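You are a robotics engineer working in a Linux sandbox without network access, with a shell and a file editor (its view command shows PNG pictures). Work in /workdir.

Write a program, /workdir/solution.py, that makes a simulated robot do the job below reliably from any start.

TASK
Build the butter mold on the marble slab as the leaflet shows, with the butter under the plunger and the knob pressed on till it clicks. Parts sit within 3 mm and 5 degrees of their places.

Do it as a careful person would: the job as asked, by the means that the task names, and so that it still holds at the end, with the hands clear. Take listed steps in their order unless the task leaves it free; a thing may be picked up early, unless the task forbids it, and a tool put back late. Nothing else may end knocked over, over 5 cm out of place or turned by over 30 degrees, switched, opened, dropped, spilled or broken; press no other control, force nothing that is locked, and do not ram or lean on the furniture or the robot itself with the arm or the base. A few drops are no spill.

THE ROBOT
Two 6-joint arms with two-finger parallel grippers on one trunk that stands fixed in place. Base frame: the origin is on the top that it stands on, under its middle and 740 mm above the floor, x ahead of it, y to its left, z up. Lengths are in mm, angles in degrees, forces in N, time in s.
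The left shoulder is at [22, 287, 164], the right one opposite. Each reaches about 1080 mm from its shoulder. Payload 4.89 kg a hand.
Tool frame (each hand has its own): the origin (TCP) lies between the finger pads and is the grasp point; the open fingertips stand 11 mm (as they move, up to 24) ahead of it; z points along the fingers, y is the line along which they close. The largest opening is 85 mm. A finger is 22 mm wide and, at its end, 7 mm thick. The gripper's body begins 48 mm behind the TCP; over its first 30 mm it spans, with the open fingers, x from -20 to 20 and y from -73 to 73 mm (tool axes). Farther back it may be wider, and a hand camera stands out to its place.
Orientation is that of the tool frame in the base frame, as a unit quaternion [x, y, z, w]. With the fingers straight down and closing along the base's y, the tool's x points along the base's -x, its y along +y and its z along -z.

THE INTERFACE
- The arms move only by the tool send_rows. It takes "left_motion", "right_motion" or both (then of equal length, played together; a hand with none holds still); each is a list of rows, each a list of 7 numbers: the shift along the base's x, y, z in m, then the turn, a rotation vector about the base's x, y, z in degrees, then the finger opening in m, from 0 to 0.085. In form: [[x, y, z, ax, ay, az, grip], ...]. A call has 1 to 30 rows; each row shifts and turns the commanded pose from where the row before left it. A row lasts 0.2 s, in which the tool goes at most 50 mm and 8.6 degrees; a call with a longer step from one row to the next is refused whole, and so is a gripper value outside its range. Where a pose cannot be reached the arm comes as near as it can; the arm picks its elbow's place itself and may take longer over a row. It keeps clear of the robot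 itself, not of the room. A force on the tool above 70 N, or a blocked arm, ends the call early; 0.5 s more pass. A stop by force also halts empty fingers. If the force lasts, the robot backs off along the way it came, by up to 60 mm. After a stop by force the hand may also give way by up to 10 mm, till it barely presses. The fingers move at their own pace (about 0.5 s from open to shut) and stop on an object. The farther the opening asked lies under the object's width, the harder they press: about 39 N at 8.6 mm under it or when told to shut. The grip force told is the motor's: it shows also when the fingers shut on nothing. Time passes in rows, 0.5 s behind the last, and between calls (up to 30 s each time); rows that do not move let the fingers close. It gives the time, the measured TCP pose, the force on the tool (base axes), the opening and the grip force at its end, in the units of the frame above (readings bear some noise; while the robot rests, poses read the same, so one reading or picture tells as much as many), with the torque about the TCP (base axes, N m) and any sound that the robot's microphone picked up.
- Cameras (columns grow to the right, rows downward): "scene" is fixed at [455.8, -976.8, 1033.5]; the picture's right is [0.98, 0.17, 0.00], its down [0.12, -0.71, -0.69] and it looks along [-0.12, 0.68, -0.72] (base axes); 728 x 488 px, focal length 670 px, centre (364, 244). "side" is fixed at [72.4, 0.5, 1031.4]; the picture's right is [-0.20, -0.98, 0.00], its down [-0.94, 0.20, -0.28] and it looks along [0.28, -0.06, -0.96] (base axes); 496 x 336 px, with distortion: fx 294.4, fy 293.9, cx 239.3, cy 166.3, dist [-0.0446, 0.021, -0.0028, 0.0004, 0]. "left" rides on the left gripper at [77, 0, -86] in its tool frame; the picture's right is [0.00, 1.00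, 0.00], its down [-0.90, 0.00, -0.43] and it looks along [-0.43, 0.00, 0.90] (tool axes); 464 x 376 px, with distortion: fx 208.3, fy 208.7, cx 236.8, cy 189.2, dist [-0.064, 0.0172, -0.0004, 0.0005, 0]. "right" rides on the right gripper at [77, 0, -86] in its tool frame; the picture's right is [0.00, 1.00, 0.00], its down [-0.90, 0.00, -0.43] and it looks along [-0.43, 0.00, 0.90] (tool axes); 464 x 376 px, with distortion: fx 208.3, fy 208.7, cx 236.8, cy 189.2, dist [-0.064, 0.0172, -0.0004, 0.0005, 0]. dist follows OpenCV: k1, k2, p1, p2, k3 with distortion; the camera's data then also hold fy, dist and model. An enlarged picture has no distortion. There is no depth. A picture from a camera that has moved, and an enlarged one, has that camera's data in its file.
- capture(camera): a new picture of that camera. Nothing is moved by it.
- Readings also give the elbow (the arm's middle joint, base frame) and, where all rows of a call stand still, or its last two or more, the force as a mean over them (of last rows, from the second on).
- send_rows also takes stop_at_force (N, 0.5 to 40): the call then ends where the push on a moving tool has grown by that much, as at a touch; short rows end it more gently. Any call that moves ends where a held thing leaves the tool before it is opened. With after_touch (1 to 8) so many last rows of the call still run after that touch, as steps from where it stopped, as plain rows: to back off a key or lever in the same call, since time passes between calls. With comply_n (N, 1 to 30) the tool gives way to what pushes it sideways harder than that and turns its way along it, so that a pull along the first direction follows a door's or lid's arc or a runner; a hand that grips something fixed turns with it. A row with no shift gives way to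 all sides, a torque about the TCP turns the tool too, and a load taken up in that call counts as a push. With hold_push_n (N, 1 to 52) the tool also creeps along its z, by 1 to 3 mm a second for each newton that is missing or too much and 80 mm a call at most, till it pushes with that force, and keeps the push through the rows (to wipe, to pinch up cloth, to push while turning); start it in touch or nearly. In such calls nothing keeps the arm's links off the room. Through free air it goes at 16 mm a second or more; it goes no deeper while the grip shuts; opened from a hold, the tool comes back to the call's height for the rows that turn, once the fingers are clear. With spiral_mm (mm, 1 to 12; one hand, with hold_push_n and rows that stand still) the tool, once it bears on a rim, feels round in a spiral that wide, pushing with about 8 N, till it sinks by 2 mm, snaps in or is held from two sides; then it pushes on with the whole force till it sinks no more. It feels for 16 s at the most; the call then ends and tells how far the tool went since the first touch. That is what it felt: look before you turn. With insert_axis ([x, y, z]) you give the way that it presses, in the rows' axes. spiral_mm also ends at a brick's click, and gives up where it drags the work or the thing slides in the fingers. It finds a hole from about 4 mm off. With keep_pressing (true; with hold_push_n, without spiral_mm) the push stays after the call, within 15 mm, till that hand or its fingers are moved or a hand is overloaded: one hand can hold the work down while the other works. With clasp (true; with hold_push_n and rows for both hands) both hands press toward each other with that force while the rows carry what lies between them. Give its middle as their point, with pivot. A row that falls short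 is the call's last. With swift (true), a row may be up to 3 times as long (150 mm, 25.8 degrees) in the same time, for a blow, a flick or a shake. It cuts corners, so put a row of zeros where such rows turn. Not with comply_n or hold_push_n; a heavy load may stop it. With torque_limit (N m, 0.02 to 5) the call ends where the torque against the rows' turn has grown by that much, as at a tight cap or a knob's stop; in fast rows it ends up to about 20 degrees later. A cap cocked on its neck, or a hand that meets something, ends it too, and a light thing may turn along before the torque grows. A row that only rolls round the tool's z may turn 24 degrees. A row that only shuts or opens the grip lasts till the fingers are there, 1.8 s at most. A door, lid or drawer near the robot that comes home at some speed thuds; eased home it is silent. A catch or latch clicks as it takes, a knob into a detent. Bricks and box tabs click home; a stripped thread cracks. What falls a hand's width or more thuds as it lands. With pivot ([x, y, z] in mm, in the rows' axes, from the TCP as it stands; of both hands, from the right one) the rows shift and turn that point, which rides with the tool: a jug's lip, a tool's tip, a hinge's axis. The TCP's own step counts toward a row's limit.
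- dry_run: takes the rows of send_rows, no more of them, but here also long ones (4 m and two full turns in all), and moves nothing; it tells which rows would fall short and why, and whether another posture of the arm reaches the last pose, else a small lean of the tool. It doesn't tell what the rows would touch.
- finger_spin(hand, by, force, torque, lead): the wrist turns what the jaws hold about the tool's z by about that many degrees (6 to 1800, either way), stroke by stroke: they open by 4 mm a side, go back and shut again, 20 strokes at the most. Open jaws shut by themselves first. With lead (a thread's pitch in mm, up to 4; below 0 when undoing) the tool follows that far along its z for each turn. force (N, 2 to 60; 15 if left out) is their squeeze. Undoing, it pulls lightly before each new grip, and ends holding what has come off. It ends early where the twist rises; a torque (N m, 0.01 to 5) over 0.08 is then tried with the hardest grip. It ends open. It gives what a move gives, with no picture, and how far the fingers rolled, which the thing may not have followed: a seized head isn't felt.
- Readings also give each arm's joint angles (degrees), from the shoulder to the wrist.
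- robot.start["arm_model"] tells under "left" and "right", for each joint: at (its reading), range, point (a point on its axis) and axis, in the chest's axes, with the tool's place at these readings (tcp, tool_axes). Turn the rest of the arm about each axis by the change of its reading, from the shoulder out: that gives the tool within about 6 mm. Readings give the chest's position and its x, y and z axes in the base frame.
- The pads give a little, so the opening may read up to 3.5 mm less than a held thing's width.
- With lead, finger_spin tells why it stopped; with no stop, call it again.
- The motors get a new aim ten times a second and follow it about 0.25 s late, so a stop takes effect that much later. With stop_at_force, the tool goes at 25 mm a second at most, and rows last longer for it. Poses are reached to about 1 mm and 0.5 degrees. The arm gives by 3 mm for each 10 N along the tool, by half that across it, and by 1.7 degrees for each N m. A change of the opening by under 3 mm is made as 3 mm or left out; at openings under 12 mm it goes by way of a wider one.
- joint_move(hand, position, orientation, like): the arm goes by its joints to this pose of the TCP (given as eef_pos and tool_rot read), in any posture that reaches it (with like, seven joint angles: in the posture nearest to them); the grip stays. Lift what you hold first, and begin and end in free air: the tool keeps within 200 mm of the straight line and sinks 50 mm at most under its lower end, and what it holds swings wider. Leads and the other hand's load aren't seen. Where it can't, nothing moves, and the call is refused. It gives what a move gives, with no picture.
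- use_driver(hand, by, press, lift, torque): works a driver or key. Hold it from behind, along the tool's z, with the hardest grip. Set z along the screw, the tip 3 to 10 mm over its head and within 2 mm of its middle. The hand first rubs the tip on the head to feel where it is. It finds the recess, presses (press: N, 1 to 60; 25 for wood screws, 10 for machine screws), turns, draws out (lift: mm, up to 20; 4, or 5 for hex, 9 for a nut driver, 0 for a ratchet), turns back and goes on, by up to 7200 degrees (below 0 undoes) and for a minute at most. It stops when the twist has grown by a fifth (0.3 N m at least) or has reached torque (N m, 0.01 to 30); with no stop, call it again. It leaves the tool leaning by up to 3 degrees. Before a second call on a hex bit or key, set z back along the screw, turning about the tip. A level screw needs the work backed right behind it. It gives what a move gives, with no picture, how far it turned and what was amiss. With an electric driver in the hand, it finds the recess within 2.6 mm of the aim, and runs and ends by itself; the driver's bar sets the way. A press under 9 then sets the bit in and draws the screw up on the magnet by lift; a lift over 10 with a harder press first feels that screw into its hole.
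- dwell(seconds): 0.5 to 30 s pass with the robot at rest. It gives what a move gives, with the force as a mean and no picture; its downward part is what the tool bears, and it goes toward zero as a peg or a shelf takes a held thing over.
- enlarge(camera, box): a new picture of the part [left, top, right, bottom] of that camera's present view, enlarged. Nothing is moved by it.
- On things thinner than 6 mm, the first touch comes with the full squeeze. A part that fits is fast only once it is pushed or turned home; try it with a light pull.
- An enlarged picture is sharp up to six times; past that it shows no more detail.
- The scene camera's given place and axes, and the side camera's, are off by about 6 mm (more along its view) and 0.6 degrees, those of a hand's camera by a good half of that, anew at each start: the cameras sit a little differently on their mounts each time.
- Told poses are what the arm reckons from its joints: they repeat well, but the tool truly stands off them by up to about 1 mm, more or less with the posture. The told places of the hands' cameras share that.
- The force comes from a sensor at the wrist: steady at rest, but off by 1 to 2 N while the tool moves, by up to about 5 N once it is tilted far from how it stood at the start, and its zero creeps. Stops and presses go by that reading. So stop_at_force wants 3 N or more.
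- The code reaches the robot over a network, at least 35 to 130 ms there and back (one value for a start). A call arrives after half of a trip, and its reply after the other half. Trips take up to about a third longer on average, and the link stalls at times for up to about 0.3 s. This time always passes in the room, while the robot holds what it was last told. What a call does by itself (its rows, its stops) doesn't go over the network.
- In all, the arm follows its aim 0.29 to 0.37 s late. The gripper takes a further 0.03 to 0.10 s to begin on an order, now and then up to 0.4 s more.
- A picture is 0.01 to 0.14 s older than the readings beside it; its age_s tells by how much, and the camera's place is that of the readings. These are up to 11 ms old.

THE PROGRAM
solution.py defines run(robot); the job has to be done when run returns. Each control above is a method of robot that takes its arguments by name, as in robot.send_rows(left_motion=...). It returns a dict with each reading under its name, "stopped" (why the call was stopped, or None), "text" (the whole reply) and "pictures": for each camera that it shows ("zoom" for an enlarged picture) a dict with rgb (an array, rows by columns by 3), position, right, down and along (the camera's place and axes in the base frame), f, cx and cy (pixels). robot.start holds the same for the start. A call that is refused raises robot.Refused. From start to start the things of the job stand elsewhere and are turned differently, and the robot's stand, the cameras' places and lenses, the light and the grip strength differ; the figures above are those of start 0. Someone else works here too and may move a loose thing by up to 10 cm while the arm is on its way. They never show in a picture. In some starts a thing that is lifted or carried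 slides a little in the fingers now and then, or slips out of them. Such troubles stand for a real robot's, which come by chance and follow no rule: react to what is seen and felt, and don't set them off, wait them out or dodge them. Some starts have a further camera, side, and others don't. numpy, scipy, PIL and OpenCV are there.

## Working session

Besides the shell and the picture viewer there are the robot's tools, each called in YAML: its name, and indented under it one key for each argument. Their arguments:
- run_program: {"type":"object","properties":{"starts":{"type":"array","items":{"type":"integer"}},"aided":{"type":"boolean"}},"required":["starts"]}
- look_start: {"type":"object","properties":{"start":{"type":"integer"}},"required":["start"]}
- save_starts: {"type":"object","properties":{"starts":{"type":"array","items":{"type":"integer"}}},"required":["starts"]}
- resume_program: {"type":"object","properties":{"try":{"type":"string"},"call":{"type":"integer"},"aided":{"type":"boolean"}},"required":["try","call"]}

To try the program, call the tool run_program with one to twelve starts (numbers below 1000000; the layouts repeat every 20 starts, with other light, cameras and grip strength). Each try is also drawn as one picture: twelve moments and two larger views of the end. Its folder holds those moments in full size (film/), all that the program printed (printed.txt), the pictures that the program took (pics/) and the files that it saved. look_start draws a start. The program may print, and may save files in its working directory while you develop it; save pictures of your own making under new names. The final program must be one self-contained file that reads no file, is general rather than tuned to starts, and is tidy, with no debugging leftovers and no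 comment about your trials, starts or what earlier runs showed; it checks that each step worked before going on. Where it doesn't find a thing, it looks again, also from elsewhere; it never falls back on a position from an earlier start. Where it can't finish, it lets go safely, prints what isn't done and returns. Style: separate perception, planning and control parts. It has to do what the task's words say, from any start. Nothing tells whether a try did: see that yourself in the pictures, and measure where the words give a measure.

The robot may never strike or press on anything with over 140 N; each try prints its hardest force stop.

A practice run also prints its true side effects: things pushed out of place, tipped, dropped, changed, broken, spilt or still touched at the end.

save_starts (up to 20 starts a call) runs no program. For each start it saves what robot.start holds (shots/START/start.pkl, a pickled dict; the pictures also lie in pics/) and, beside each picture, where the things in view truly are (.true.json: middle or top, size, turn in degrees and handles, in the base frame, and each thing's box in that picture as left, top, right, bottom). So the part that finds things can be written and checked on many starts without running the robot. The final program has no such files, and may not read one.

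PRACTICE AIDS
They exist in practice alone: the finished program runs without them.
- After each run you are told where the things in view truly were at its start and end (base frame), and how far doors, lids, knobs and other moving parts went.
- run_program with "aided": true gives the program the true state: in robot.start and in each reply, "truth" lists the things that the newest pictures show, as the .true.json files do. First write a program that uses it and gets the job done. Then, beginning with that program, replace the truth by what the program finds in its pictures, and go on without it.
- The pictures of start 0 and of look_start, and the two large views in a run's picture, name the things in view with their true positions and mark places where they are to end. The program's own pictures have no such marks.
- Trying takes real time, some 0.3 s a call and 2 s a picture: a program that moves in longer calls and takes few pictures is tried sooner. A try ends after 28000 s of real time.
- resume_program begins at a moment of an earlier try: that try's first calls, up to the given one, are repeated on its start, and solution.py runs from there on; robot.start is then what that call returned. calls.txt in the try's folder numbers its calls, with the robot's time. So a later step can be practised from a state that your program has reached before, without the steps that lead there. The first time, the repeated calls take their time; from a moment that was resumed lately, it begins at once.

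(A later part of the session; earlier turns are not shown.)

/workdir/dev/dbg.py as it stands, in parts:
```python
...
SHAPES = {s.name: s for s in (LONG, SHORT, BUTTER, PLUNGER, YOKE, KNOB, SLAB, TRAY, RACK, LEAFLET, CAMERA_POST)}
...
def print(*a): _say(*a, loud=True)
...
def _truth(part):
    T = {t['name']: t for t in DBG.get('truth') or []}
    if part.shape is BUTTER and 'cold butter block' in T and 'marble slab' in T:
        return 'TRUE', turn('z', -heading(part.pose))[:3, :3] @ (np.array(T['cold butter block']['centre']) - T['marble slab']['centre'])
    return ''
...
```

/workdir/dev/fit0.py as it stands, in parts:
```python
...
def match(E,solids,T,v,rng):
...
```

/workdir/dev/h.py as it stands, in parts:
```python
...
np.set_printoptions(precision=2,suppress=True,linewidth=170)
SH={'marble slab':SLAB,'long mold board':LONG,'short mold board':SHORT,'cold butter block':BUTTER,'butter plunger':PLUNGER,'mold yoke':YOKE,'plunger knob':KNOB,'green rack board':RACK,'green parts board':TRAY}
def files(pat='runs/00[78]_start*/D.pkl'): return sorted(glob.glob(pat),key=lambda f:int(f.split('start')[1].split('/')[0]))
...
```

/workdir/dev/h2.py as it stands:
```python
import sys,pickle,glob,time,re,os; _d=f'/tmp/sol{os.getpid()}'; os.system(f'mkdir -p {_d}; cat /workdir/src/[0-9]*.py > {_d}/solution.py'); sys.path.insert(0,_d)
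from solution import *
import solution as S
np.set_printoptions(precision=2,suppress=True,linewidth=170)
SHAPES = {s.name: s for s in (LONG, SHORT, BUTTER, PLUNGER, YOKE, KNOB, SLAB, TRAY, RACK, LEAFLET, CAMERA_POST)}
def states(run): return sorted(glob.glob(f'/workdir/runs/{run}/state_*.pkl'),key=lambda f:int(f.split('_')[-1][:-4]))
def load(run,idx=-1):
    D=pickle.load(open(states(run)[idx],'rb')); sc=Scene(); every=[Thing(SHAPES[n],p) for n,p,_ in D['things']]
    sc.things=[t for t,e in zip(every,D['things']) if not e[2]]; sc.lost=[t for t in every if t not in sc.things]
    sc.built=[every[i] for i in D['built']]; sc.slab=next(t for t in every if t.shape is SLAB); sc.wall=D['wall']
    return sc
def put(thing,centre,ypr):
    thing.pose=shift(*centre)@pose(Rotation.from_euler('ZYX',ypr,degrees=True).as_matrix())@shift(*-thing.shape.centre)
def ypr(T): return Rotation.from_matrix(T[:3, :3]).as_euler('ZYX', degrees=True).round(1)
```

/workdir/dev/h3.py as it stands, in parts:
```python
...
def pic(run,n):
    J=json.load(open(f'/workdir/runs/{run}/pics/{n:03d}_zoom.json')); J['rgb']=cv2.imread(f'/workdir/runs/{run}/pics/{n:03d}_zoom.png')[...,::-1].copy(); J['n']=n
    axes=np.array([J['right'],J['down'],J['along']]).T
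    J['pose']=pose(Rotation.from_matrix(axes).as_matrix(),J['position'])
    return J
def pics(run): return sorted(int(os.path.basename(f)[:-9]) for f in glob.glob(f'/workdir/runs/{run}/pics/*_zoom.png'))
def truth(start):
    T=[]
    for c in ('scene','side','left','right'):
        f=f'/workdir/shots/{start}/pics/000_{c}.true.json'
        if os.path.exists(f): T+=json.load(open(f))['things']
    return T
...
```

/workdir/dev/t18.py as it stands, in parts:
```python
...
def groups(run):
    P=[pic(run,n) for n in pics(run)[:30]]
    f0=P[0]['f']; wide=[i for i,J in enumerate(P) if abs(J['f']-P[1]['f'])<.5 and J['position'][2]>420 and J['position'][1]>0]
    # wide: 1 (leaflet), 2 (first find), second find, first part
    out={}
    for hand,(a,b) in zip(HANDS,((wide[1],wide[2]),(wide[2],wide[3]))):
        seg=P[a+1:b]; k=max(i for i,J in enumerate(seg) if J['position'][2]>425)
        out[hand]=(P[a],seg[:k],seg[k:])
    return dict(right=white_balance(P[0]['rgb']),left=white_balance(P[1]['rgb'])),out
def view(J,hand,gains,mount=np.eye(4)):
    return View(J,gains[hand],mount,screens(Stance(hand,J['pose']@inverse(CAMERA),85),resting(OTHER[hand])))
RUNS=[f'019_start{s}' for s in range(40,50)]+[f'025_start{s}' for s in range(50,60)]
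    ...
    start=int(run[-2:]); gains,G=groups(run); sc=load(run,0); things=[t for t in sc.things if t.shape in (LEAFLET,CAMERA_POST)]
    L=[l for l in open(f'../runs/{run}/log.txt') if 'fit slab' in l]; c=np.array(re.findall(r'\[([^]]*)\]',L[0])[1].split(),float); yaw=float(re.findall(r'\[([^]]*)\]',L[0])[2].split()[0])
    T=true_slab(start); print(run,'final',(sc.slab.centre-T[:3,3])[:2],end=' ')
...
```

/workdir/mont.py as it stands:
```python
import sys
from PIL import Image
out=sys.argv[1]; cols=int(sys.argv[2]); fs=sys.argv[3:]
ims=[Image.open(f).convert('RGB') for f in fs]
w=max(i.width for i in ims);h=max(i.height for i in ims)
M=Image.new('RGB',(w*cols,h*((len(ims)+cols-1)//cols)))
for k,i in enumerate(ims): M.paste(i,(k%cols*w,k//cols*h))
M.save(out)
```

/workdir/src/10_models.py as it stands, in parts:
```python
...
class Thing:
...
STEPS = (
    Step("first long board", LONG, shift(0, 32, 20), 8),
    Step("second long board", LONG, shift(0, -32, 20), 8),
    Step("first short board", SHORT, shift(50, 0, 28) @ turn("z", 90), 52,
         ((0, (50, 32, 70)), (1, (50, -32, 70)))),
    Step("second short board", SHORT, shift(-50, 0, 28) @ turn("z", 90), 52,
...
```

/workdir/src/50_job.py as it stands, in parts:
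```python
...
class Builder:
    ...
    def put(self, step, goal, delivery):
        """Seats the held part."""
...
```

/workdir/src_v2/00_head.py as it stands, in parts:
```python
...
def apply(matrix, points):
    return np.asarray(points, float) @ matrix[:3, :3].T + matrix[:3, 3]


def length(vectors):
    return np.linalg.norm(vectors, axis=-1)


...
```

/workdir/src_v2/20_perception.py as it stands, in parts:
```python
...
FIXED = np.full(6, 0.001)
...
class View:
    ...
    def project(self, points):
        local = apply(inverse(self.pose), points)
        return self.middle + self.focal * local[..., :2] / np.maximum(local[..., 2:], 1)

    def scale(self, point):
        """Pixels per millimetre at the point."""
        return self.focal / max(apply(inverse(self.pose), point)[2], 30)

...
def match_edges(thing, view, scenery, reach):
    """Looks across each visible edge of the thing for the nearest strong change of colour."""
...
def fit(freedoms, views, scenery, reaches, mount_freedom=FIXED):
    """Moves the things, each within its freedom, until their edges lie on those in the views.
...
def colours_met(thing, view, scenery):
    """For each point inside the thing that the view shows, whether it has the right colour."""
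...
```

```bash
cd /workdir; sed -n 1,75p runs/025_start58/log.txt | cut -c1-150; grep -n "plunger" runs/025_start58/log.txt | cut -c1-150; python3 mont.py /tmp/m.png 3 runs/025_start58/o031* runs/025_start58/o034* runs/025_start58/o039* runs/025_start58/o067* runs/025_start58/o069* runs/025_start50/o032*
```

```text
[  8     9]   fit slab 0.91 [335.2 105.6  14. ] [90.5  0.  -0. ] # 1 0.6s spot
[ 20    34]   fit slab 0.90 [335.1 105.6  14. ] [90.5  0.  -0. ] # 2 0.6s spot
[ 32    53]   fit long board 0.86 [440.6 371.1  36.5] [83.7 -0.3 -0.4] # 3 0.5s spot
[ 33    53]   fit long board 0.87 [332.9 383.4  36.4] [83.5 -0.1 -0.3] # 4 0.5s spot
[ 34    53]   fit long board 0.93 [ 453.4 -277.5   11. ] [-62.    2.5  90.7] # 5 0.1s spot
[ 36    53]   fit long board 0.84 [440.6 371.1  36.5] [83.7 -0.3 -0.4] # 6 0.5s spot
[ 37    53]   fit long board 0.88 [333.  383.3  36.4] [83.6 -0.3 -0.3] # 7 0.5s spot
[ 39    53]   fit short board 0.74 [387.1 377.4  40.2] [83.5  0.  -0.2] # 8 0.9s spot
[ 40    53]   fit short board 0.13 [258.1  -3.2  58.1] [ -84.6   80.7 -152.1] # 9 0.4s spot
[ 41    53]   fit short board 0.72 [281.4 390.4  39.9] [83.8 -2.2 -6.3] # 10 0.6s spot
[ 42    53]   fit short board 0.72 [281.4 390.5  39.9] [83.8 -2.2 -6.4] # 11 0.6s spot
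[ 44    53]   fit short board 0.12 [258.1  -3.6  58. ] [ -84.9   80.9 -152.3] # 12 0.4s spot
[ 45    53]   fit short board 0.73 [281.4 390.5  39.9] [83.8 -2.2 -6.3] # 13 0.7s spot
[ 46    53]   fit short board 0.73 [281.4 390.5  39.8] [83.8 -2.2 -6.3] # 14 0.6s spot
[ 48    53]   fit butter 0.96 [386.7 -90.8  21. ] [34.8 -2.3 -1. ] # 15 0.4s spot
[ 50    53]   fit plunger 0.42 [ 140.5 -539.9   23.8] [176.4  -2.4 116.5] # 16 0.7s spot
[ 51    53]   fit plunger 0.18 [ 425.6 -234.7   39.5] [25.8  8.1 -3.8] # 17 0.1s spot
[ 53    53]   fit yoke 0.95 [ 254.6 -259.7   12.5] [116.  -5.  -0.] # 18 0.5s spot
[ 54    53]   fit yoke 0.08 [251. -87.  72.] [-105.7   85.4 -179.5] # 19 0.3s spot
[ 56    53]   fit knob 0.93 [260.8 -50.4  24.1] [ 2.7 -1.7 -0.8] # 20 0.4s spot
[ 58    53]   fit rack 0.61 [360.3 380.6  10. ] [83.5  0.   0. ] # 21 1.3s spot
[ 59    53]   fit rack 0.37 [ 342.2 -147.3   10. ] [85.9  0.   0. ] # 22 1.1s spot
[ 61    53]   fit tray 0.92 [ 342.2 -154.2    9. ] [-94.  -0.  -0.] # 23 0.8s spot
[ 61    53] STATE 0 built
[ 63    53] plan_pick ('left', 'long board', array([333., 383.,  59.]), 'lean', 0, 'open', 30, '', 'handovers', 0, 'seat lean', 0) 0.3s
[ 67    82]   fit long board 0.89 [332.3 382.9  37.1] [83.6 -0.  -0.1] # 24 1.2s locate
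[ 67    82] plan_pick ('left', 'long board', array([332., 383.,  60.]), 'lean', 0, 'open', 30, '', 'handovers', 0, 'seat lean', 0) 0.2s
[ 68    85]   fingers left 30 gap 29.4 N 0.1
[ 70    88]   fit long board 0.95 [332.1 382.9  37.3] [83.5 -0.4  0. ] # 25 0.1s confirm_unmoved
[ 71    92]   feel left free left [-0.32  0.15 -0.5 ] F [-0.1  0.1 -0.1] 
[ 72    93]   fingers left 0 gap 9.9 N 30.2
[ 78   117]   measure long board 0.87 off [-2.4   3.04 64.83  0.6  -0.16 -0.17] # 26 0.6s 
[ 80   121]   feel left free left [-1.86 -1.47 -1.32] F [ 0.1  0.  -0.6] 
[ 82   121]   measure long board 0.88 off [-0.95  1.8  12.87  0.24 -0.33 -0.15] # 27 0.5s 
[ 83   123]   feel left free left [-1.46 -1.17 -0.47] F [ 0.1  0.1 -0.6] 
[ 85   123]   measure long board 0.87 off [-1.37  1.6  12.44  0.07  0.19 -0.13] # 28 0.6s 
[ 86   124]   feel left free left [-0.52 -0.82 -0.14] F [ 0.2  0.  -0.4] 
[ 88   124]   measure long board 0.87 off [-1.15  0.65 12.27  0.08  0.21 -0.11] # 29 0.6s 
[ 89   126]   feel left free left [-0.57 -0.97 -0.27] F [ 0.2  0.1 -0.5] 
[ 90   129]   feel left stop left [-0.75 -0.18 -1.77] F [0.3 0.7 0.7] 
[ 91   130]   fingers left 30 gap 30.4 N 0.1
[ 94   132]   measure long board 0.93 off [-0.4   0.66 -0.27  0.67 -0.03 -0.18] # 30 0.5s 
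[ 94   132] STATE 1 built
[103   151]   fit long board 0.23 [ 445.6 -245.8   10. ] [-62.1  -0.1  80.5] # 31 0.9s locate
[103   151]   fit long board 0.21 [ 460.1 -272.9    9.5] [-61.9   0.5  80.6] # 32 0.7s locate
[103   151] Trying again: the long board does not lie where it was seen.
[108   158]   fit long board 0.92 [440.5 370.8  36.6] [83.5 -0.   0.6] # 33 0.6s spot
[109   158]   fit long board 0.94 [ 453.8 -278.    11. ] [-62.    2.4  90.7] # 34 0.1s spot
[113   168]   fit long board 0.24 [ 445.8 -245.6    9.8] [-62.1  -0.2  80.6] # 35 0.8s locate
[113   168]   fit long board 0.21 [ 460.1 -272.5    9.5] [-62.    0.2  80.6] # 36 0.8s locate
[113   168] Trying again: the long board does not lie where it was seen.
[118   175]   fit long board 0.93 [440.5 370.9  36.6] [83.5 -0.   0.6] # 37 0.7s spot
[119   175]   fit long board 0.94 [ 453.9 -278.3   11. ] [-62.    2.3  90.7] # 38 0.1s spot
[123   185]   fit long board 0.17 [ 454.4 -276.1   11.9] [-61.8   2.   90. ] # 39 0.7s locate
[123   185]   fit long board 0.17 [ 454.4 -276.1   11.9] [-61.8   2.   90. ] # 40 0.8s locate
[123   185] Trying again: the long board does not lie where it was seen.
[128   194]   fit long board 0.94 [440.4 370.9  36.6] [83.6 -0.1  0.5] # 41 0.6s spot
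[129   194]   fit long board 0.93 [ 458.5 -287.    11. ] [-61.4  -3.   91.9] # 42 0.1s spot
[133   208]   fit long board 0.93 [439.5 370.6  37.4] [83.6  0.1  0. ] # 43 0.9s locate
[133   208] plan_pick ('left', 'long board', array([440., 371.,  60.]), 'lean', 0, 'open', 30, '', 'handovers', 0, 'seat lean', 0) 0.1s
[134   211]   fingers left 30 gap 30.4 N 0.0
[137   224]   fit long board 0.95 [440.5 370.8  37.4] [83.4 -0.1 -0.1] # 44 0.1s confirm_unmoved
[138   227]   feel left free left [-0.95 -0.88  0.55] F [ 0.   0.4 -0.1] 
[139   228]   fingers left 0 gap 9.9 N 29.7
[144   243]   measure long board 0.90 off [-1.42 -0.48 64.56  0.41  0.4  -0.15] # 45 0.7s 
[145   246]   feel left free left [0.24 0.55 1.54] F [-0.2  0.  -0.2] 
[147   246]   measure long board 0.88 off [-0.75  0.62  9.99  0.06  0.18 -0.25] # 46 0.7s 
[148   248]   feel left free left [0.46 0.6  1.32] F [ 0.   0.2 -0.3] 
[150   248]   measure long board 0.92 off [-0.78  0.65 10.97  0.07  0.2  -0.3 ] # 47 0.7s 
[151   250]   feel left free left [0.57 0.6  1.03] F [ 0.1  0.  -0.2] 
[152   252]   feel left stop left [ 0.26 -0.62 -7.77] F [-0.2  0.1 -0.3] 
[153   254]   ease left [370.8 103.6  71.3] F [-1.6  0.9  7.6] 
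[154   255]   feel left stop left [ 0.1  -0.1  -2.17] F [-0.2 -0.3  0.7] 
[155   256]   fingers left 30 gap 30.1 N 0.2
[158   258]   measure long board 0.92 off [-0.17 -0.28  0.06  0.04 -0.04 -0.06] # 48 0.6s 
16:[ 50    53]   fit plunger 0.42 [ 140.5 -539.9   23.8] [176.4  -2.4 116.5] # 16 0.7s spot
17:[ 51    53]   fit plunger 0.18 [ 425.6 -234.7   39.5] [25.8  8.1 -3.8] # 17 0.1s spot
131:[276   520]   fit plunger 0.31 [ 144.2 -542.9   22.9] [177.4  -0.8 112. ] # 67 1.1s locate
132:[276   520]   fit plunger 0.31 [ 144.2 -542.9   22.9] [177.4  -0.8 112. ] # 68 1.1s locate
133:[276   520] Trying again: the plunger does not lie where it was seen.
134:[281   528]   fit plunger 0.51 [ 141.5 -572.8   23.9] [  0.6  -1.  138.5] # 69 0.7s spot
135:[282   528]   fit plunger 0.88 [ 443.9 -246.8   39.9] [117.9   0.   -0. ] # 70 0.4s spot
136:[286   537]   fit plunger 0.92 [ 443.3 -246.9   41.5] [118.   -0.1  -0.1] # 71 0.7s locate
137:[286   537] plan_pick ('right', 'plunger', array([ 443., -247.,   61.]), 'lean', 0, 'open', 36, '', 'handovers', 0, 'seat lean', 0) 0.2s
139:[289   543]   fit plunger 0.93 [ 443.5 -246.8   41.9] [117.9  -0.   -0.2] # 72 0.1s confirm_unmoved
142:[298   569]   measure plunger 0.84 off [ 0.26  0.73 66.85  0.23 -0.19  0.31] # 73 1.1s 
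144:[301   572]   measure plunger 0.89 off [ 0.56 -0.29 26.3   0.22 -0.22 -0.19] # 74 1.0s 
148:[307   582]   measure plunger 0.93 off [ 0.68 -0.2   0.31  0.32  0.09 -0.32] # 75 1.1s 
```

View /tmp/m.png

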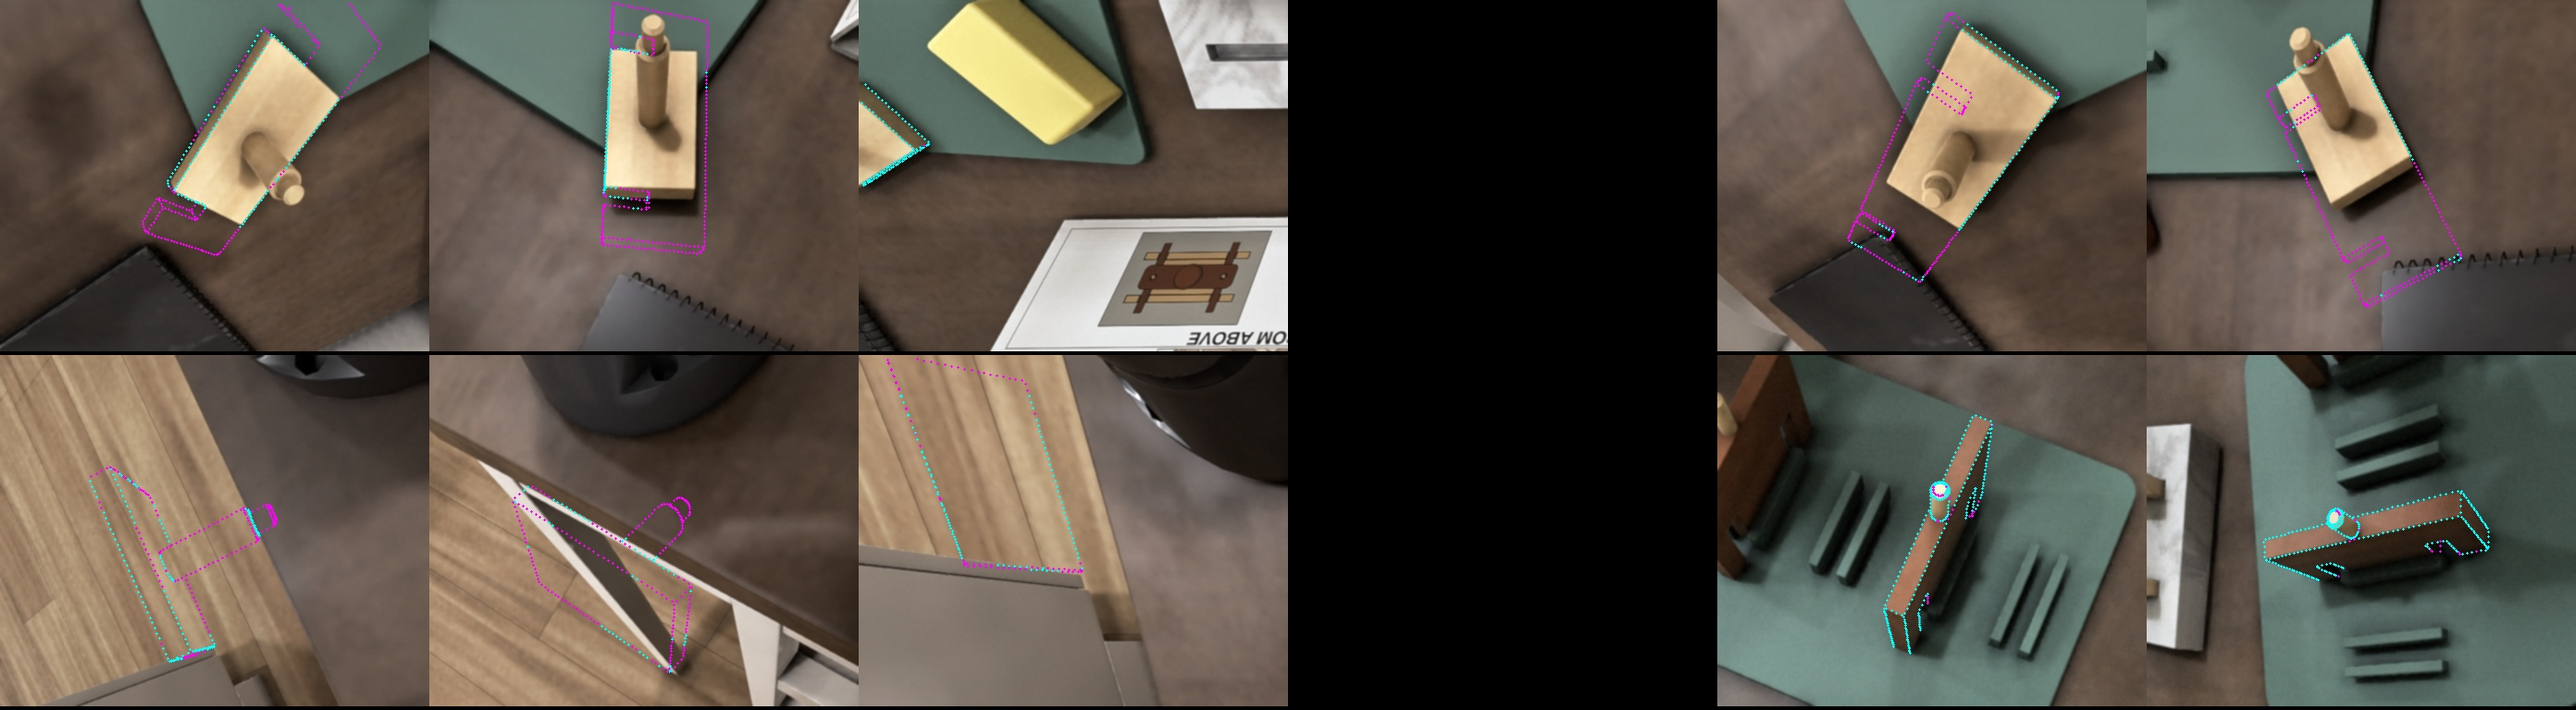

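```bash
cd /workdir/dev; cat > t19.py <<'E'
from t18 import *
NAME={'long board':'long mold board','short board':'short mold board','butter':'cold butter block','plunger':'butter plunger','yoke':'mold yoke','knob':'plunger knob','rack':'green rack board','tray':'green parts board'}
for run in RUNS[int(sys.argv[1])::2]:
    start=int(run[-2:]); D=pickle.load(open(states(run)[0],'rb')); sc=load(run,0); TR=truth(start)
    order=[s.shape.name for s in STEPS]+['rack','tray']
    for l in open(f'../runs/{run}/log.txt'):
        if 'STATE' in l: break
        m=re.match(r'\[ *(\d+) +\d+\] +fit (.*) (\d\.\d\d) \[([^]]*)\] \[([^]]*)\].*spot',l)
        if not m or m[2]=='slab': continue
        J=pic(run,int(m[1])); hand='left' if J['position'][1]>30 else 'right'; t=Thing(SHAPES[m[2]]); put(t,np.array(m[4].split(),float),np.array(m[5].split(),float))
        v=view(J,hand,D['gains'],D['mounts'][hand])
        known=[o for o in sc.things if str(o) not in order or order.index(str(o))<order.index(m[2])]
        fit({t:FIXED},[v],known,(1,))
        M=match_edges(t,v,known,1.0); col=colours_met(t,v,known)
        if M is None or not col: continue
        e=np.mean((abs(M.offsets)<max(.7,1/v.scale(t.centre)))&(M.weights>.3))
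        px=v.project(apply(t.pose,t.shape.marks)); inframe=np.mean(np.all((px>0)&(px<v.size),1))
        ok=min([length(t.centre-x['centre']) for x in TR if x['name']==NAME[m[2]]] or [-1])
        print(f"{'TRUE ' if ok<9 else 'FALSE'} {m[2]:12s} old {m[3]} edges {e:.2f} col {np.mean(col):.2f} frame {inframe:.2f} shown {len(col)/sum(len(s.inside) for s in t.shape.solids):.2f} sqrt {e*np.mean(col)**.5:.2f} {start} {m[1]} {ok:.0f}")
E
export OMP_NUM_THREADS=1; python3 t19.py 0 > /tmp/a & python3 t19.py 1 >/tmp/b; wait; cat /tmp/a /tmp/b > /tmp/c; grep FALSE /tmp/c | sort -k1,1 -t'q' -k2 | awk '{print}' | sort -t't' -k3 | awk '{for(i=1;i<=NF;i++) if($i=="sqrt" && $(i+1)>0.3) print}' | sort; echo; awk '{for(i=1;i<=NF;i++) if($i=="sqrt" && $(i+1)<0.7) print}' /tmp/c | grep TRUE | sort; grep -c TRUE /tmp/c
```

```text
0Traceback (most recent call last):
  File "/workdir/dev/t19.py", line 10, in <module>
    J=pic(run,int(m[1])); hand='left' if J['position'][1]>30 else 'right'; t=Thing(SHAPES[m[2]]); put(t,np.array(m[4].split(),float),np.array(m[5].split(),float))
  File "/workdir/dev/h3.py", line 4, in pic
    J=json.load(open(f'/workdir/runs/{run}/pics/{n:03d}_zoom.json')); J['rgb']=cv2.imread(f'/workdir/runs/{run}/pics/{n:03d}_zoom.png')[...,::-1].copy(); J['n']=n
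                ~~~~^^^^^^^^^^^^^^^^^^^^^^^^^^^^^^^^^^^^^^^^^^^^^^^
FileNotFoundError: [Errno 2] No such file or directory: '/workdir/runs/019_start40/pics/032_zoom.json'
Traceback (most recent call last):
  File "/workdir/dev/t19.py", line 10, in <module>
    J=pic(run,int(m[1])); hand='left' if J['position'][1]>30 else 'right'; t=Thing(SHAPES[m[2]]); put(t,np.array(m[4].split(),float),np.array(m[5].split(),float))
  File "/workdir/dev/h3.py", line 4, in pic
    J=json.load(open(f'/workdir/runs/{run}/pics/{n:03d}_zoom.json')); J['rgb']=cv2.imread(f'/workdir/runs/{run}/pics/{n:03d}_zoom.png')[...,::-1].copy(); J['n']=n
                ~~~~^^^^^^^^^^^^^^^^^^^^^^^^^^^^^^^^^^^^^^^^^^^^^^^
FileNotFoundError: [Errno 2] No such file or directory: '/workdir/runs/019_start41/pics/035_zoom.json'
```

```bash
cd /workdir/dev; head -8 ../runs/025_start56/calls.txt; cat >> h3.py <<'E'
def by_call(run):
    calls=[int(l.split()[0]) for l in open(f'/workdir/runs/{run}/calls.txt') if 'enlarge' in l]
    return dict(zip(calls,pics(run)))
E
sed -i 's/J=pic(run,int(m\[1\]))/J=pic(run,by_call(run)[int(m[1])])/' t19.py
export OMP_NUM_THREADS=1; python3 t19.py 0 > /tmp/a & python3 t19.py 1 >/tmp/b; wait; cat /tmp/a /tmp/b > /tmp/c; grep FALSE /tmp/c | awk '{for(i=1;i<=NF;i++) if($i=="sqrt" && $(i+1)>0.3) print}' | sort; echo; awk '{for(i=1;i<=NF;i++) if($i=="sqrt" && $(i+1)<0.7) print}' /tmp/c | grep TRUE | sort; grep -c TRUE /tmp/c
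```

```text
1 1.5 s send_rows
2 3.5 s send_rows
3 6.7 s send_rows
4 9.4 s send_rows
5 9.5 s enlarge
6 9.7 s enlarge
7 11.2 s enlarge
8 11.4 s enlarge
FALSE knob         old 0.34 edges 0.38 col 1.00 frame 1.00 shown 1.00 sqrt 0.38 44 56 134
FALSE long board   old 0.00 edges 0.38 col 0.68 frame 1.00 shown 0.16 sqrt 0.31 50 40 390
FALSE long board   old 0.00 edges 0.57 col 0.89 frame 1.00 shown 0.39 sqrt 0.54 55 34 396
FALSE long board   old 0.09 edges 0.39 col 0.63 frame 1.00 shown 1.00 sqrt 0.31 54 37 28
FALSE long board   old 0.54 edges 0.60 col 0.91 frame 1.00 shown 0.53 sqrt 0.57 40 34 408
FALSE long board   old 0.64 edges 0.67 col 0.98 frame 1.00 shown 0.36 sqrt 0.67 40 37 391
FALSE long board   old 0.67 edges 0.69 col 1.00 frame 1.00 shown 1.00 sqrt 0.69 50 37 59
FALSE long board   old 0.81 edges 0.90 col 1.00 frame 1.00 shown 1.00 sqrt 0.90 53 36 53
FALSE long board   old 0.92 edges 0.93 col 1.00 frame 1.00 shown 1.00 sqrt 0.93 55 33 66
FALSE long board   old 0.93 edges 0.95 col 1.00 frame 1.00 shown 1.00 sqrt 0.95 54 36 54
FALSE long board   old 0.93 edges 0.98 col 1.00 frame 0.25 shown 0.25 sqrt 0.98 58 34 649
FALSE plunger      old 0.33 edges 0.33 col 0.98 frame 0.92 shown 1.00 sqrt 0.32 45 49 435
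FALSE plunger      old 0.39 edges 0.45 col 0.89 frame 0.99 shown 1.00 sqrt 0.43 52 50 376
FALSE plunger      old 0.42 edges 0.42 col 1.00 frame 0.99 shown 1.00 sqrt 0.42 58 50 421
FALSE plunger      old 0.44 edges 0.46 col 0.98 frame 0.94 shown 0.90 sqrt 0.46 57 48 396
FALSE plunger      old 0.46 edges 0.47 col 0.98 frame 0.94 shown 0.90 sqrt 0.46 53 48 346
FALSE plunger      old 0.47 edges 0.49 col 0.98 frame 0.91 shown 0.90 sqrt 0.49 48 45 392
FALSE plunger      old 0.49 edges 0.57 col 0.88 frame 1.00 shown 1.00 sqrt 0.53 54 49 367
FALSE plunger      old 0.51 edges 0.52 col 1.00 frame 1.00 shown 1.00 sqrt 0.52 49 47 416
FALSE plunger      old 0.51 edges 0.54 col 0.98 frame 0.93 shown 0.85 sqrt 0.53 41 49 434
FALSE plunger      old 0.55 edges 0.59 col 0.94 frame 0.81 shown 0.87 sqrt 0.57 42 46 367
FALSE plunger      old 0.58 edges 0.64 col 0.95 frame 0.35 shown 0.56 sqrt 0.63 55 50 569
FALSE rack         old 0.37 edges 0.38 col 0.99 frame 0.47 shown 0.39 sqrt 0.38 44 60 533
FALSE rack         old 0.37 edges 0.40 col 0.93 frame 0.78 shown 0.58 sqrt 0.38 58 59 528
FALSE rack         old 0.47 edges 0.52 col 0.91 frame 0.58 shown 0.43 sqrt 0.50 49 56 542
FALSE rack         old 0.48 edges 0.48 col 1.00 frame 0.42 shown 0.44 sqrt 0.48 53 56 527
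FALSE rack         old 0.51 edges 0.56 col 0.91 frame 0.54 shown 0.39 sqrt 0.54 45 58 528
FALSE rack         old 0.53 edges 0.58 col 0.92 frame 0.31 shown 0.25 sqrt 0.56 52 60 497
FALSE rack         old 0.57 edges 0.59 col 0.99 frame 0.43 shown 0.42 sqrt 0.59 42 55 482
FALSE rack         old 0.61 edges 0.66 col 0.93 frame 0.28 shown 0.24 sqrt 0.63 59 85 549
FALSE rack         old 0.61 edges 0.66 col 0.94 frame 0.30 shown 0.26 sqrt 0.64 41 58 523
FALSE rack         old 0.68 edges 0.71 col 0.99 frame 0.41 shown 0.28 sqrt 0.71 57 57 524
FALSE rack         old 0.72 edges 0.76 col 0.97 frame 0.25 shown 0.21 sqrt 0.75 51 55 546
FALSE short board  old 0.31 edges 0.36 col 0.90 frame 0.25 shown 0.32 sqrt 0.34 52 46 436
FALSE short board  old 0.33 edges 0.40 col 0.83 frame 0.71 shown 0.47 sqrt 0.36 59 65 396
FALSE short board  old 0.39 edges 0.42 col 0.93 frame 0.26 shown 0.35 sqrt 0.40 59 71 413
FALSE short board  old 0.57 edges 0.71 col 0.81 frame 1.00 shown 1.00 sqrt 0.64 42 42 20
FALSE short board  old 0.61 edges 0.71 col 0.89 frame 1.00 shown 1.00 sqrt 0.67 52 43 25
FALSE short board  old 0.65 edges 0.81 col 0.81 frame 1.00 shown 1.00 sqrt 0.73 55 45 19
FALSE short board  old 0.65 edges 0.81 col 0.82 frame 1.00 shown 1.00 sqrt 0.74 55 42 19
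FALSE short board  old 0.66 edges 0.82 col 0.82 frame 1.00 shown 1.00 sqrt 0.74 55 41 19
FALSE short board  old 0.67 edges 0.83 col 0.82 frame 1.00 shown 1.00 sqrt 0.75 55 44 19
FALSE tray         old 0.35 edges 0.49 col 0.73 frame 1.00 shown 0.84 sqrt 0.42 57 60 519
FALSE tray         old 0.90 edges 0.94 col 0.97 frame 0.36 shown 0.32 sqrt 0.93 57 63 546
FALSE yoke         old 0.27 edges 0.36 col 0.75 frame 1.00 shown 1.00 sqrt 0.32 45 53 156
FALSE yoke         old 0.28 edges 0.37 col 0.77 frame 1.00 shown 1.00 sqrt 0.33 40 50 155
FALSE yoke         old 0.28 edges 0.40 col 0.74 frame 1.00 shown 1.00 sqrt 0.34 53 51 165
FALSE yoke         old 0.29 edges 0.39 col 0.77 frame 1.00 shown 1.00 sqrt 0.34 43 48 139
FALSE yoke         old 0.31 edges 0.45 col 0.73 frame 1.00 shown 1.00 sqrt 0.39 42 50 95
FALSE yoke         old 0.35 edges 0.46 col 0.78 frame 1.00 shown 1.00 sqrt 0.40 49 51 143
FALSE yoke         old 0.36 edges 0.42 col 0.86 frame 1.00 shown 1.00 sqrt 0.39 46 50 165
FALSE yoke         old 0.38 edges 0.49 col 0.78 frame 1.00 shown 1.00 sqrt 0.43 51 50 187
FALSE yoke         old 0.42 edges 0.45 col 0.89 frame 1.00 shown 1.00 sqrt 0.42 47 49 157
FALSE yoke         old 0.42 edges 0.51 col 0.87 frame 1.00 shown 1.00 sqrt 0.48 56 51 127
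FALSE yoke         old 0.50 edges 0.56 col 0.91 frame 1.00 shown 1.00 sqrt 0.53 48 49 164
FALSE yoke         old 0.74 edges 0.80 col 0.94 frame 1.00 shown 1.00 sqrt 0.78 42 49 12
FALSE yoke         old 0.79 edges 0.84 col 0.97 frame 1.00 shown 1.00 sqrt 0.82 55 52 10
FALSE yoke         old 0.84 edges 0.76 col 1.00 frame 1.00 shown 1.00 sqrt 0.76 44 53 66

TRUE  rack         old 0.58 edges 0.69 col 0.84 frame 1.00 shown 0.81 sqrt 0.63 54 57 1
TRUE  rack         old 0.60 edges 0.70 col 0.86 frame 1.00 shown 0.76 sqrt 0.65 56 55 3
TRUE  rack         old 0.61 edges 0.78 col 0.77 frame 1.00 shown 0.82 sqrt 0.69 58 58 1
TRUE  rack         old 0.62 edges 0.68 col 0.89 frame 1.00 shown 0.80 sqrt 0.65 50 59 0
TRUE  rack         old 0.63 edges 0.73 col 0.87 frame 1.00 shown 0.75 sqrt 0.69 41 57 1
TRUE  rack         old 0.64 edges 0.74 col 0.88 frame 1.00 shown 0.76 sqrt 0.69 48 53 0
TRUE  short board  old 0.46 edges 0.74 col 0.64 frame 1.00 shown 1.00 sqrt 0.59 56 43 3
TRUE  short board  old 0.47 edges 0.75 col 0.63 frame 1.00 shown 1.00 sqrt 0.60 56 38 3
TRUE  short board  old 0.48 edges 0.74 col 0.64 frame 1.00 shown 1.00 sqrt 0.59 50 45 2
TRUE  short board  old 0.48 edges 0.77 col 0.65 frame 1.00 shown 1.00 sqrt 0.62 56 39 3
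TRUE  short board  old 0.49 edges 0.75 col 0.66 frame 1.00 shown 1.00 sqrt 0.61 50 48 2
TRUE  short board  old 0.49 edges 0.77 col 0.65 frame 1.00 shown 1.00 sqrt 0.62 50 47 2
TRUE  short board  old 0.53 edges 0.63 col 0.86 frame 1.00 shown 1.00 sqrt 0.59 50 42 4
TRUE  short board  old 0.53 edges 0.77 col 0.70 frame 1.00 shown 1.00 sqrt 0.64 59 69 2
TRUE  short board  old 0.55 edges 0.79 col 0.70 frame 1.00 shown 1.00 sqrt 0.66 41 44 2
TRUE  short board  old 0.55 edges 0.79 col 0.71 frame 1.00 shown 1.00 sqrt 0.66 59 67 2
TRUE  short board  old 0.55 edges 0.80 col 0.69 frame 1.00 shown 1.00 sqrt 0.66 46 41 3
258
```

```bash
cd /workdir; for s in 50 54 55; do sed -n 3,14p runs/025_start$s/log.txt | cut -c1-100; python3 -c "
import sys; sys.path.insert(0,'dev')
import json,os
S=set()
for c in ('scene','side','left','right'):
    f=f'shots/$s/pics/000_{c}.true.json'
    if os.path.exists(f):
        for t in json.load(open(f))['things']:
            if 'mold board' in t['name']: S.add((t['name'],tuple(t['centre']),t['yaw']))
print(sorted(S))"; done
```

```text
[ 34    63]   fit long board 0.95 [322.9 265.1  36.2] [96.4  0.3 -0.3] # 3 0.5s spot
[ 35    63]   fit long board 0.82 [215.1 252.8  36.1] [96.4  0.1 -0.1] # 4 0.5s spot
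[ 36    63]   fit long board 0.23 [499.7 546.7  81. ] [-40.3  85.7  38.5] # 5 0.2s spot
[ 37    63]   fit long board 0.67 [211.3 292.6  81. ] [ 120.7   82.  -155.5] # 6 0.4s spot
[ 39    63]   fit long board 0.81 [215.1 252.8  36.1] [96.4  0.1 -0.1] # 7 0.4s spot
[ 40    63]   fit long board 0.00 [542.2 586.   11. ] [-136.7  -17.3   93.7] # 8 0.1s spot
[ 42    63]   fit short board 0.53 [157.9 245.1  39.9] [96.5  2.7 10. ] # 9 0.5s spot
[ 43    63]   fit short board 0.72 [270.8 257.5  39.9] [96.1  2.8 -5.1] # 10 0.7s spot
[ 44    63]   fit short board 0.70 [270.8 257.6  39.8] [96.2  2.3 -5.2] # 11 0.6s spot
[ 45    63]   fit short board 0.48 [161.  246.4  40.1] [96.3 -0.2  0.1] # 12 0.4s spot
[ 47    63]   fit short board 0.49 [161.1 246.5  40.1] [96.3 -0.4  0.1] # 13 0.5s spot
[ 48    63]   fit short board 0.49 [161.  246.4  40. ] [96.4 -0.4  0.2] # 14 0.4s spot
[('long mold board', (215.0, 252.0, 38.0), -84.0), ('long mold board', (322.0, 265.0, 38.0), -84.0), ('short mold board', (161.0, 246.0, 42.0), -84.0), ('short mold board', (269.0, 259.0, 42.0), -84.0)]
[ 33    60]   fit long board 0.90 [370.3 335.1  36.5] [84.3 -0.1 -0.4] # 3 0.5s spot
[ 34    60]   fit long board 0.90 [262.6 346.1  36.1] [84.3 -0.2 -0.1] # 4 0.4s spot
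[ 36    60]   fit long board 0.93 [254.4 314.   81.1] [ -60.5   82.7 -143.6] # 5 0.5s spot
[ 37    60]   fit long board 0.09 [363.6 333.3  11.4] [-95.8  -0.  103.9] # 6 0.3s spot
[ 39    60]   fit short board 0.12 [244.1 -22.5  58. ] [ 39.4  84.6 151.7] # 7 0.5s spot
[ 40    60]   fit short board 0.63 [316.8 340.7  40. ] [84.2 -0.2 -0.5] # 8 0.9s spot
[ 41    60]   fit short board 0.74 [207.7 351.9  39.9] [84.1 -0.2  2.1] # 9 0.7s spot
[ 42    60]   fit short board 0.75 [207.7 351.9  39.9] [84.2 -0.5  1.9] # 10 0.5s spot
[ 44    60]   fit short board 0.12 [243.7 -22.8  58. ] [ 46.5  85.5 157.6] # 11 0.6s spot
[ 45    60]   fit short board 0.67 [316.8 340.7  40. ] [84.3 -0.4 -0.4] # 12 0.9s spot
[ 47    60]   fit butter 0.96 [ 358.4 -146.4   21.4] [93.7  0.3  1.2] # 13 0.4s spot
[ 49    60]   fit plunger 0.49 [ 139.5 -544.    29.1] [-100.4   50.4  173. ] # 14 0.7s spot
[('long mold board', (263.0, 345.0, 38.0), -96.0), ('long mold board', (371.0, 334.0, 38.0), -96.0), ('short mold board', (209.0, 351.0, 42.0), -96.0), ('short mold board', (317.0, 340.0, 42.0), -96.0)]
[ 32    53]   fit long board 0.89 [374.6 220.1  36.2] [93.3  0.3 -0.4] # 3 0.5s spot
[ 33    53]   fit long board 0.92 [257.9 263.5  81.1] [-41.6  84.   44.5] # 4 0.5s spot
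[ 34    53]   fit long board 0.00 [615.4 531.9  11. ] [-144.6   -5.8   99. ] # 5 0.6s spot
[ 36    53]   fit long board 0.89 [374.6 220.2  36.2] [93.3  0.3 -0.4] # 6 0.6s spot
[ 37    53]   fit long board 0.84 [266.1 213.5  36. ] [93.4  0.2 -0.1] # 7 0.3s spot
[ 38    53]   fit long board 0.19 [575.5 526.4  11. ] [-24.6  -2.  101. ] # 8 0.2s spot
[ 40    53]   fit short board 0.68 [320.6 216.5  40.1] [93.3  0.1 -0.6] # 9 0.7s spot
[ 41    53]   fit short board 0.66 [211.4 221.2  57.9] [173.6  86.7 -99.7] # 10 0.7s spot
[ 42    53]   fit short board 0.65 [211.4 220.8  58. ] [ 160.    86.5 -113.3] # 11 0.5s spot
[ 44    53]   fit short board 0.67 [211.4 221.2  57.9] [ 171.7   86.7 -101.6] # 12 0.7s spot
[ 45    53]   fit short board 0.65 [211.4 220.8  58. ] [ 161.3   86.5 -112. ] # 13 0.5s spot
[ 47    53]   fit butter 0.96 [ 367.1 -210.5   21.4] [116.    0.8   1.8] # 14 0.4s spot
[('long mold board', (265.0, 214.0, 38.0), -87.0), ('long mold board', (373.0, 220.0, 38.0), -87.0), ('short mold board', (211.0, 211.0, 42.0), -87.0), ('short mold board', (319.0, 217.0, 42.0), -87.0)]
```

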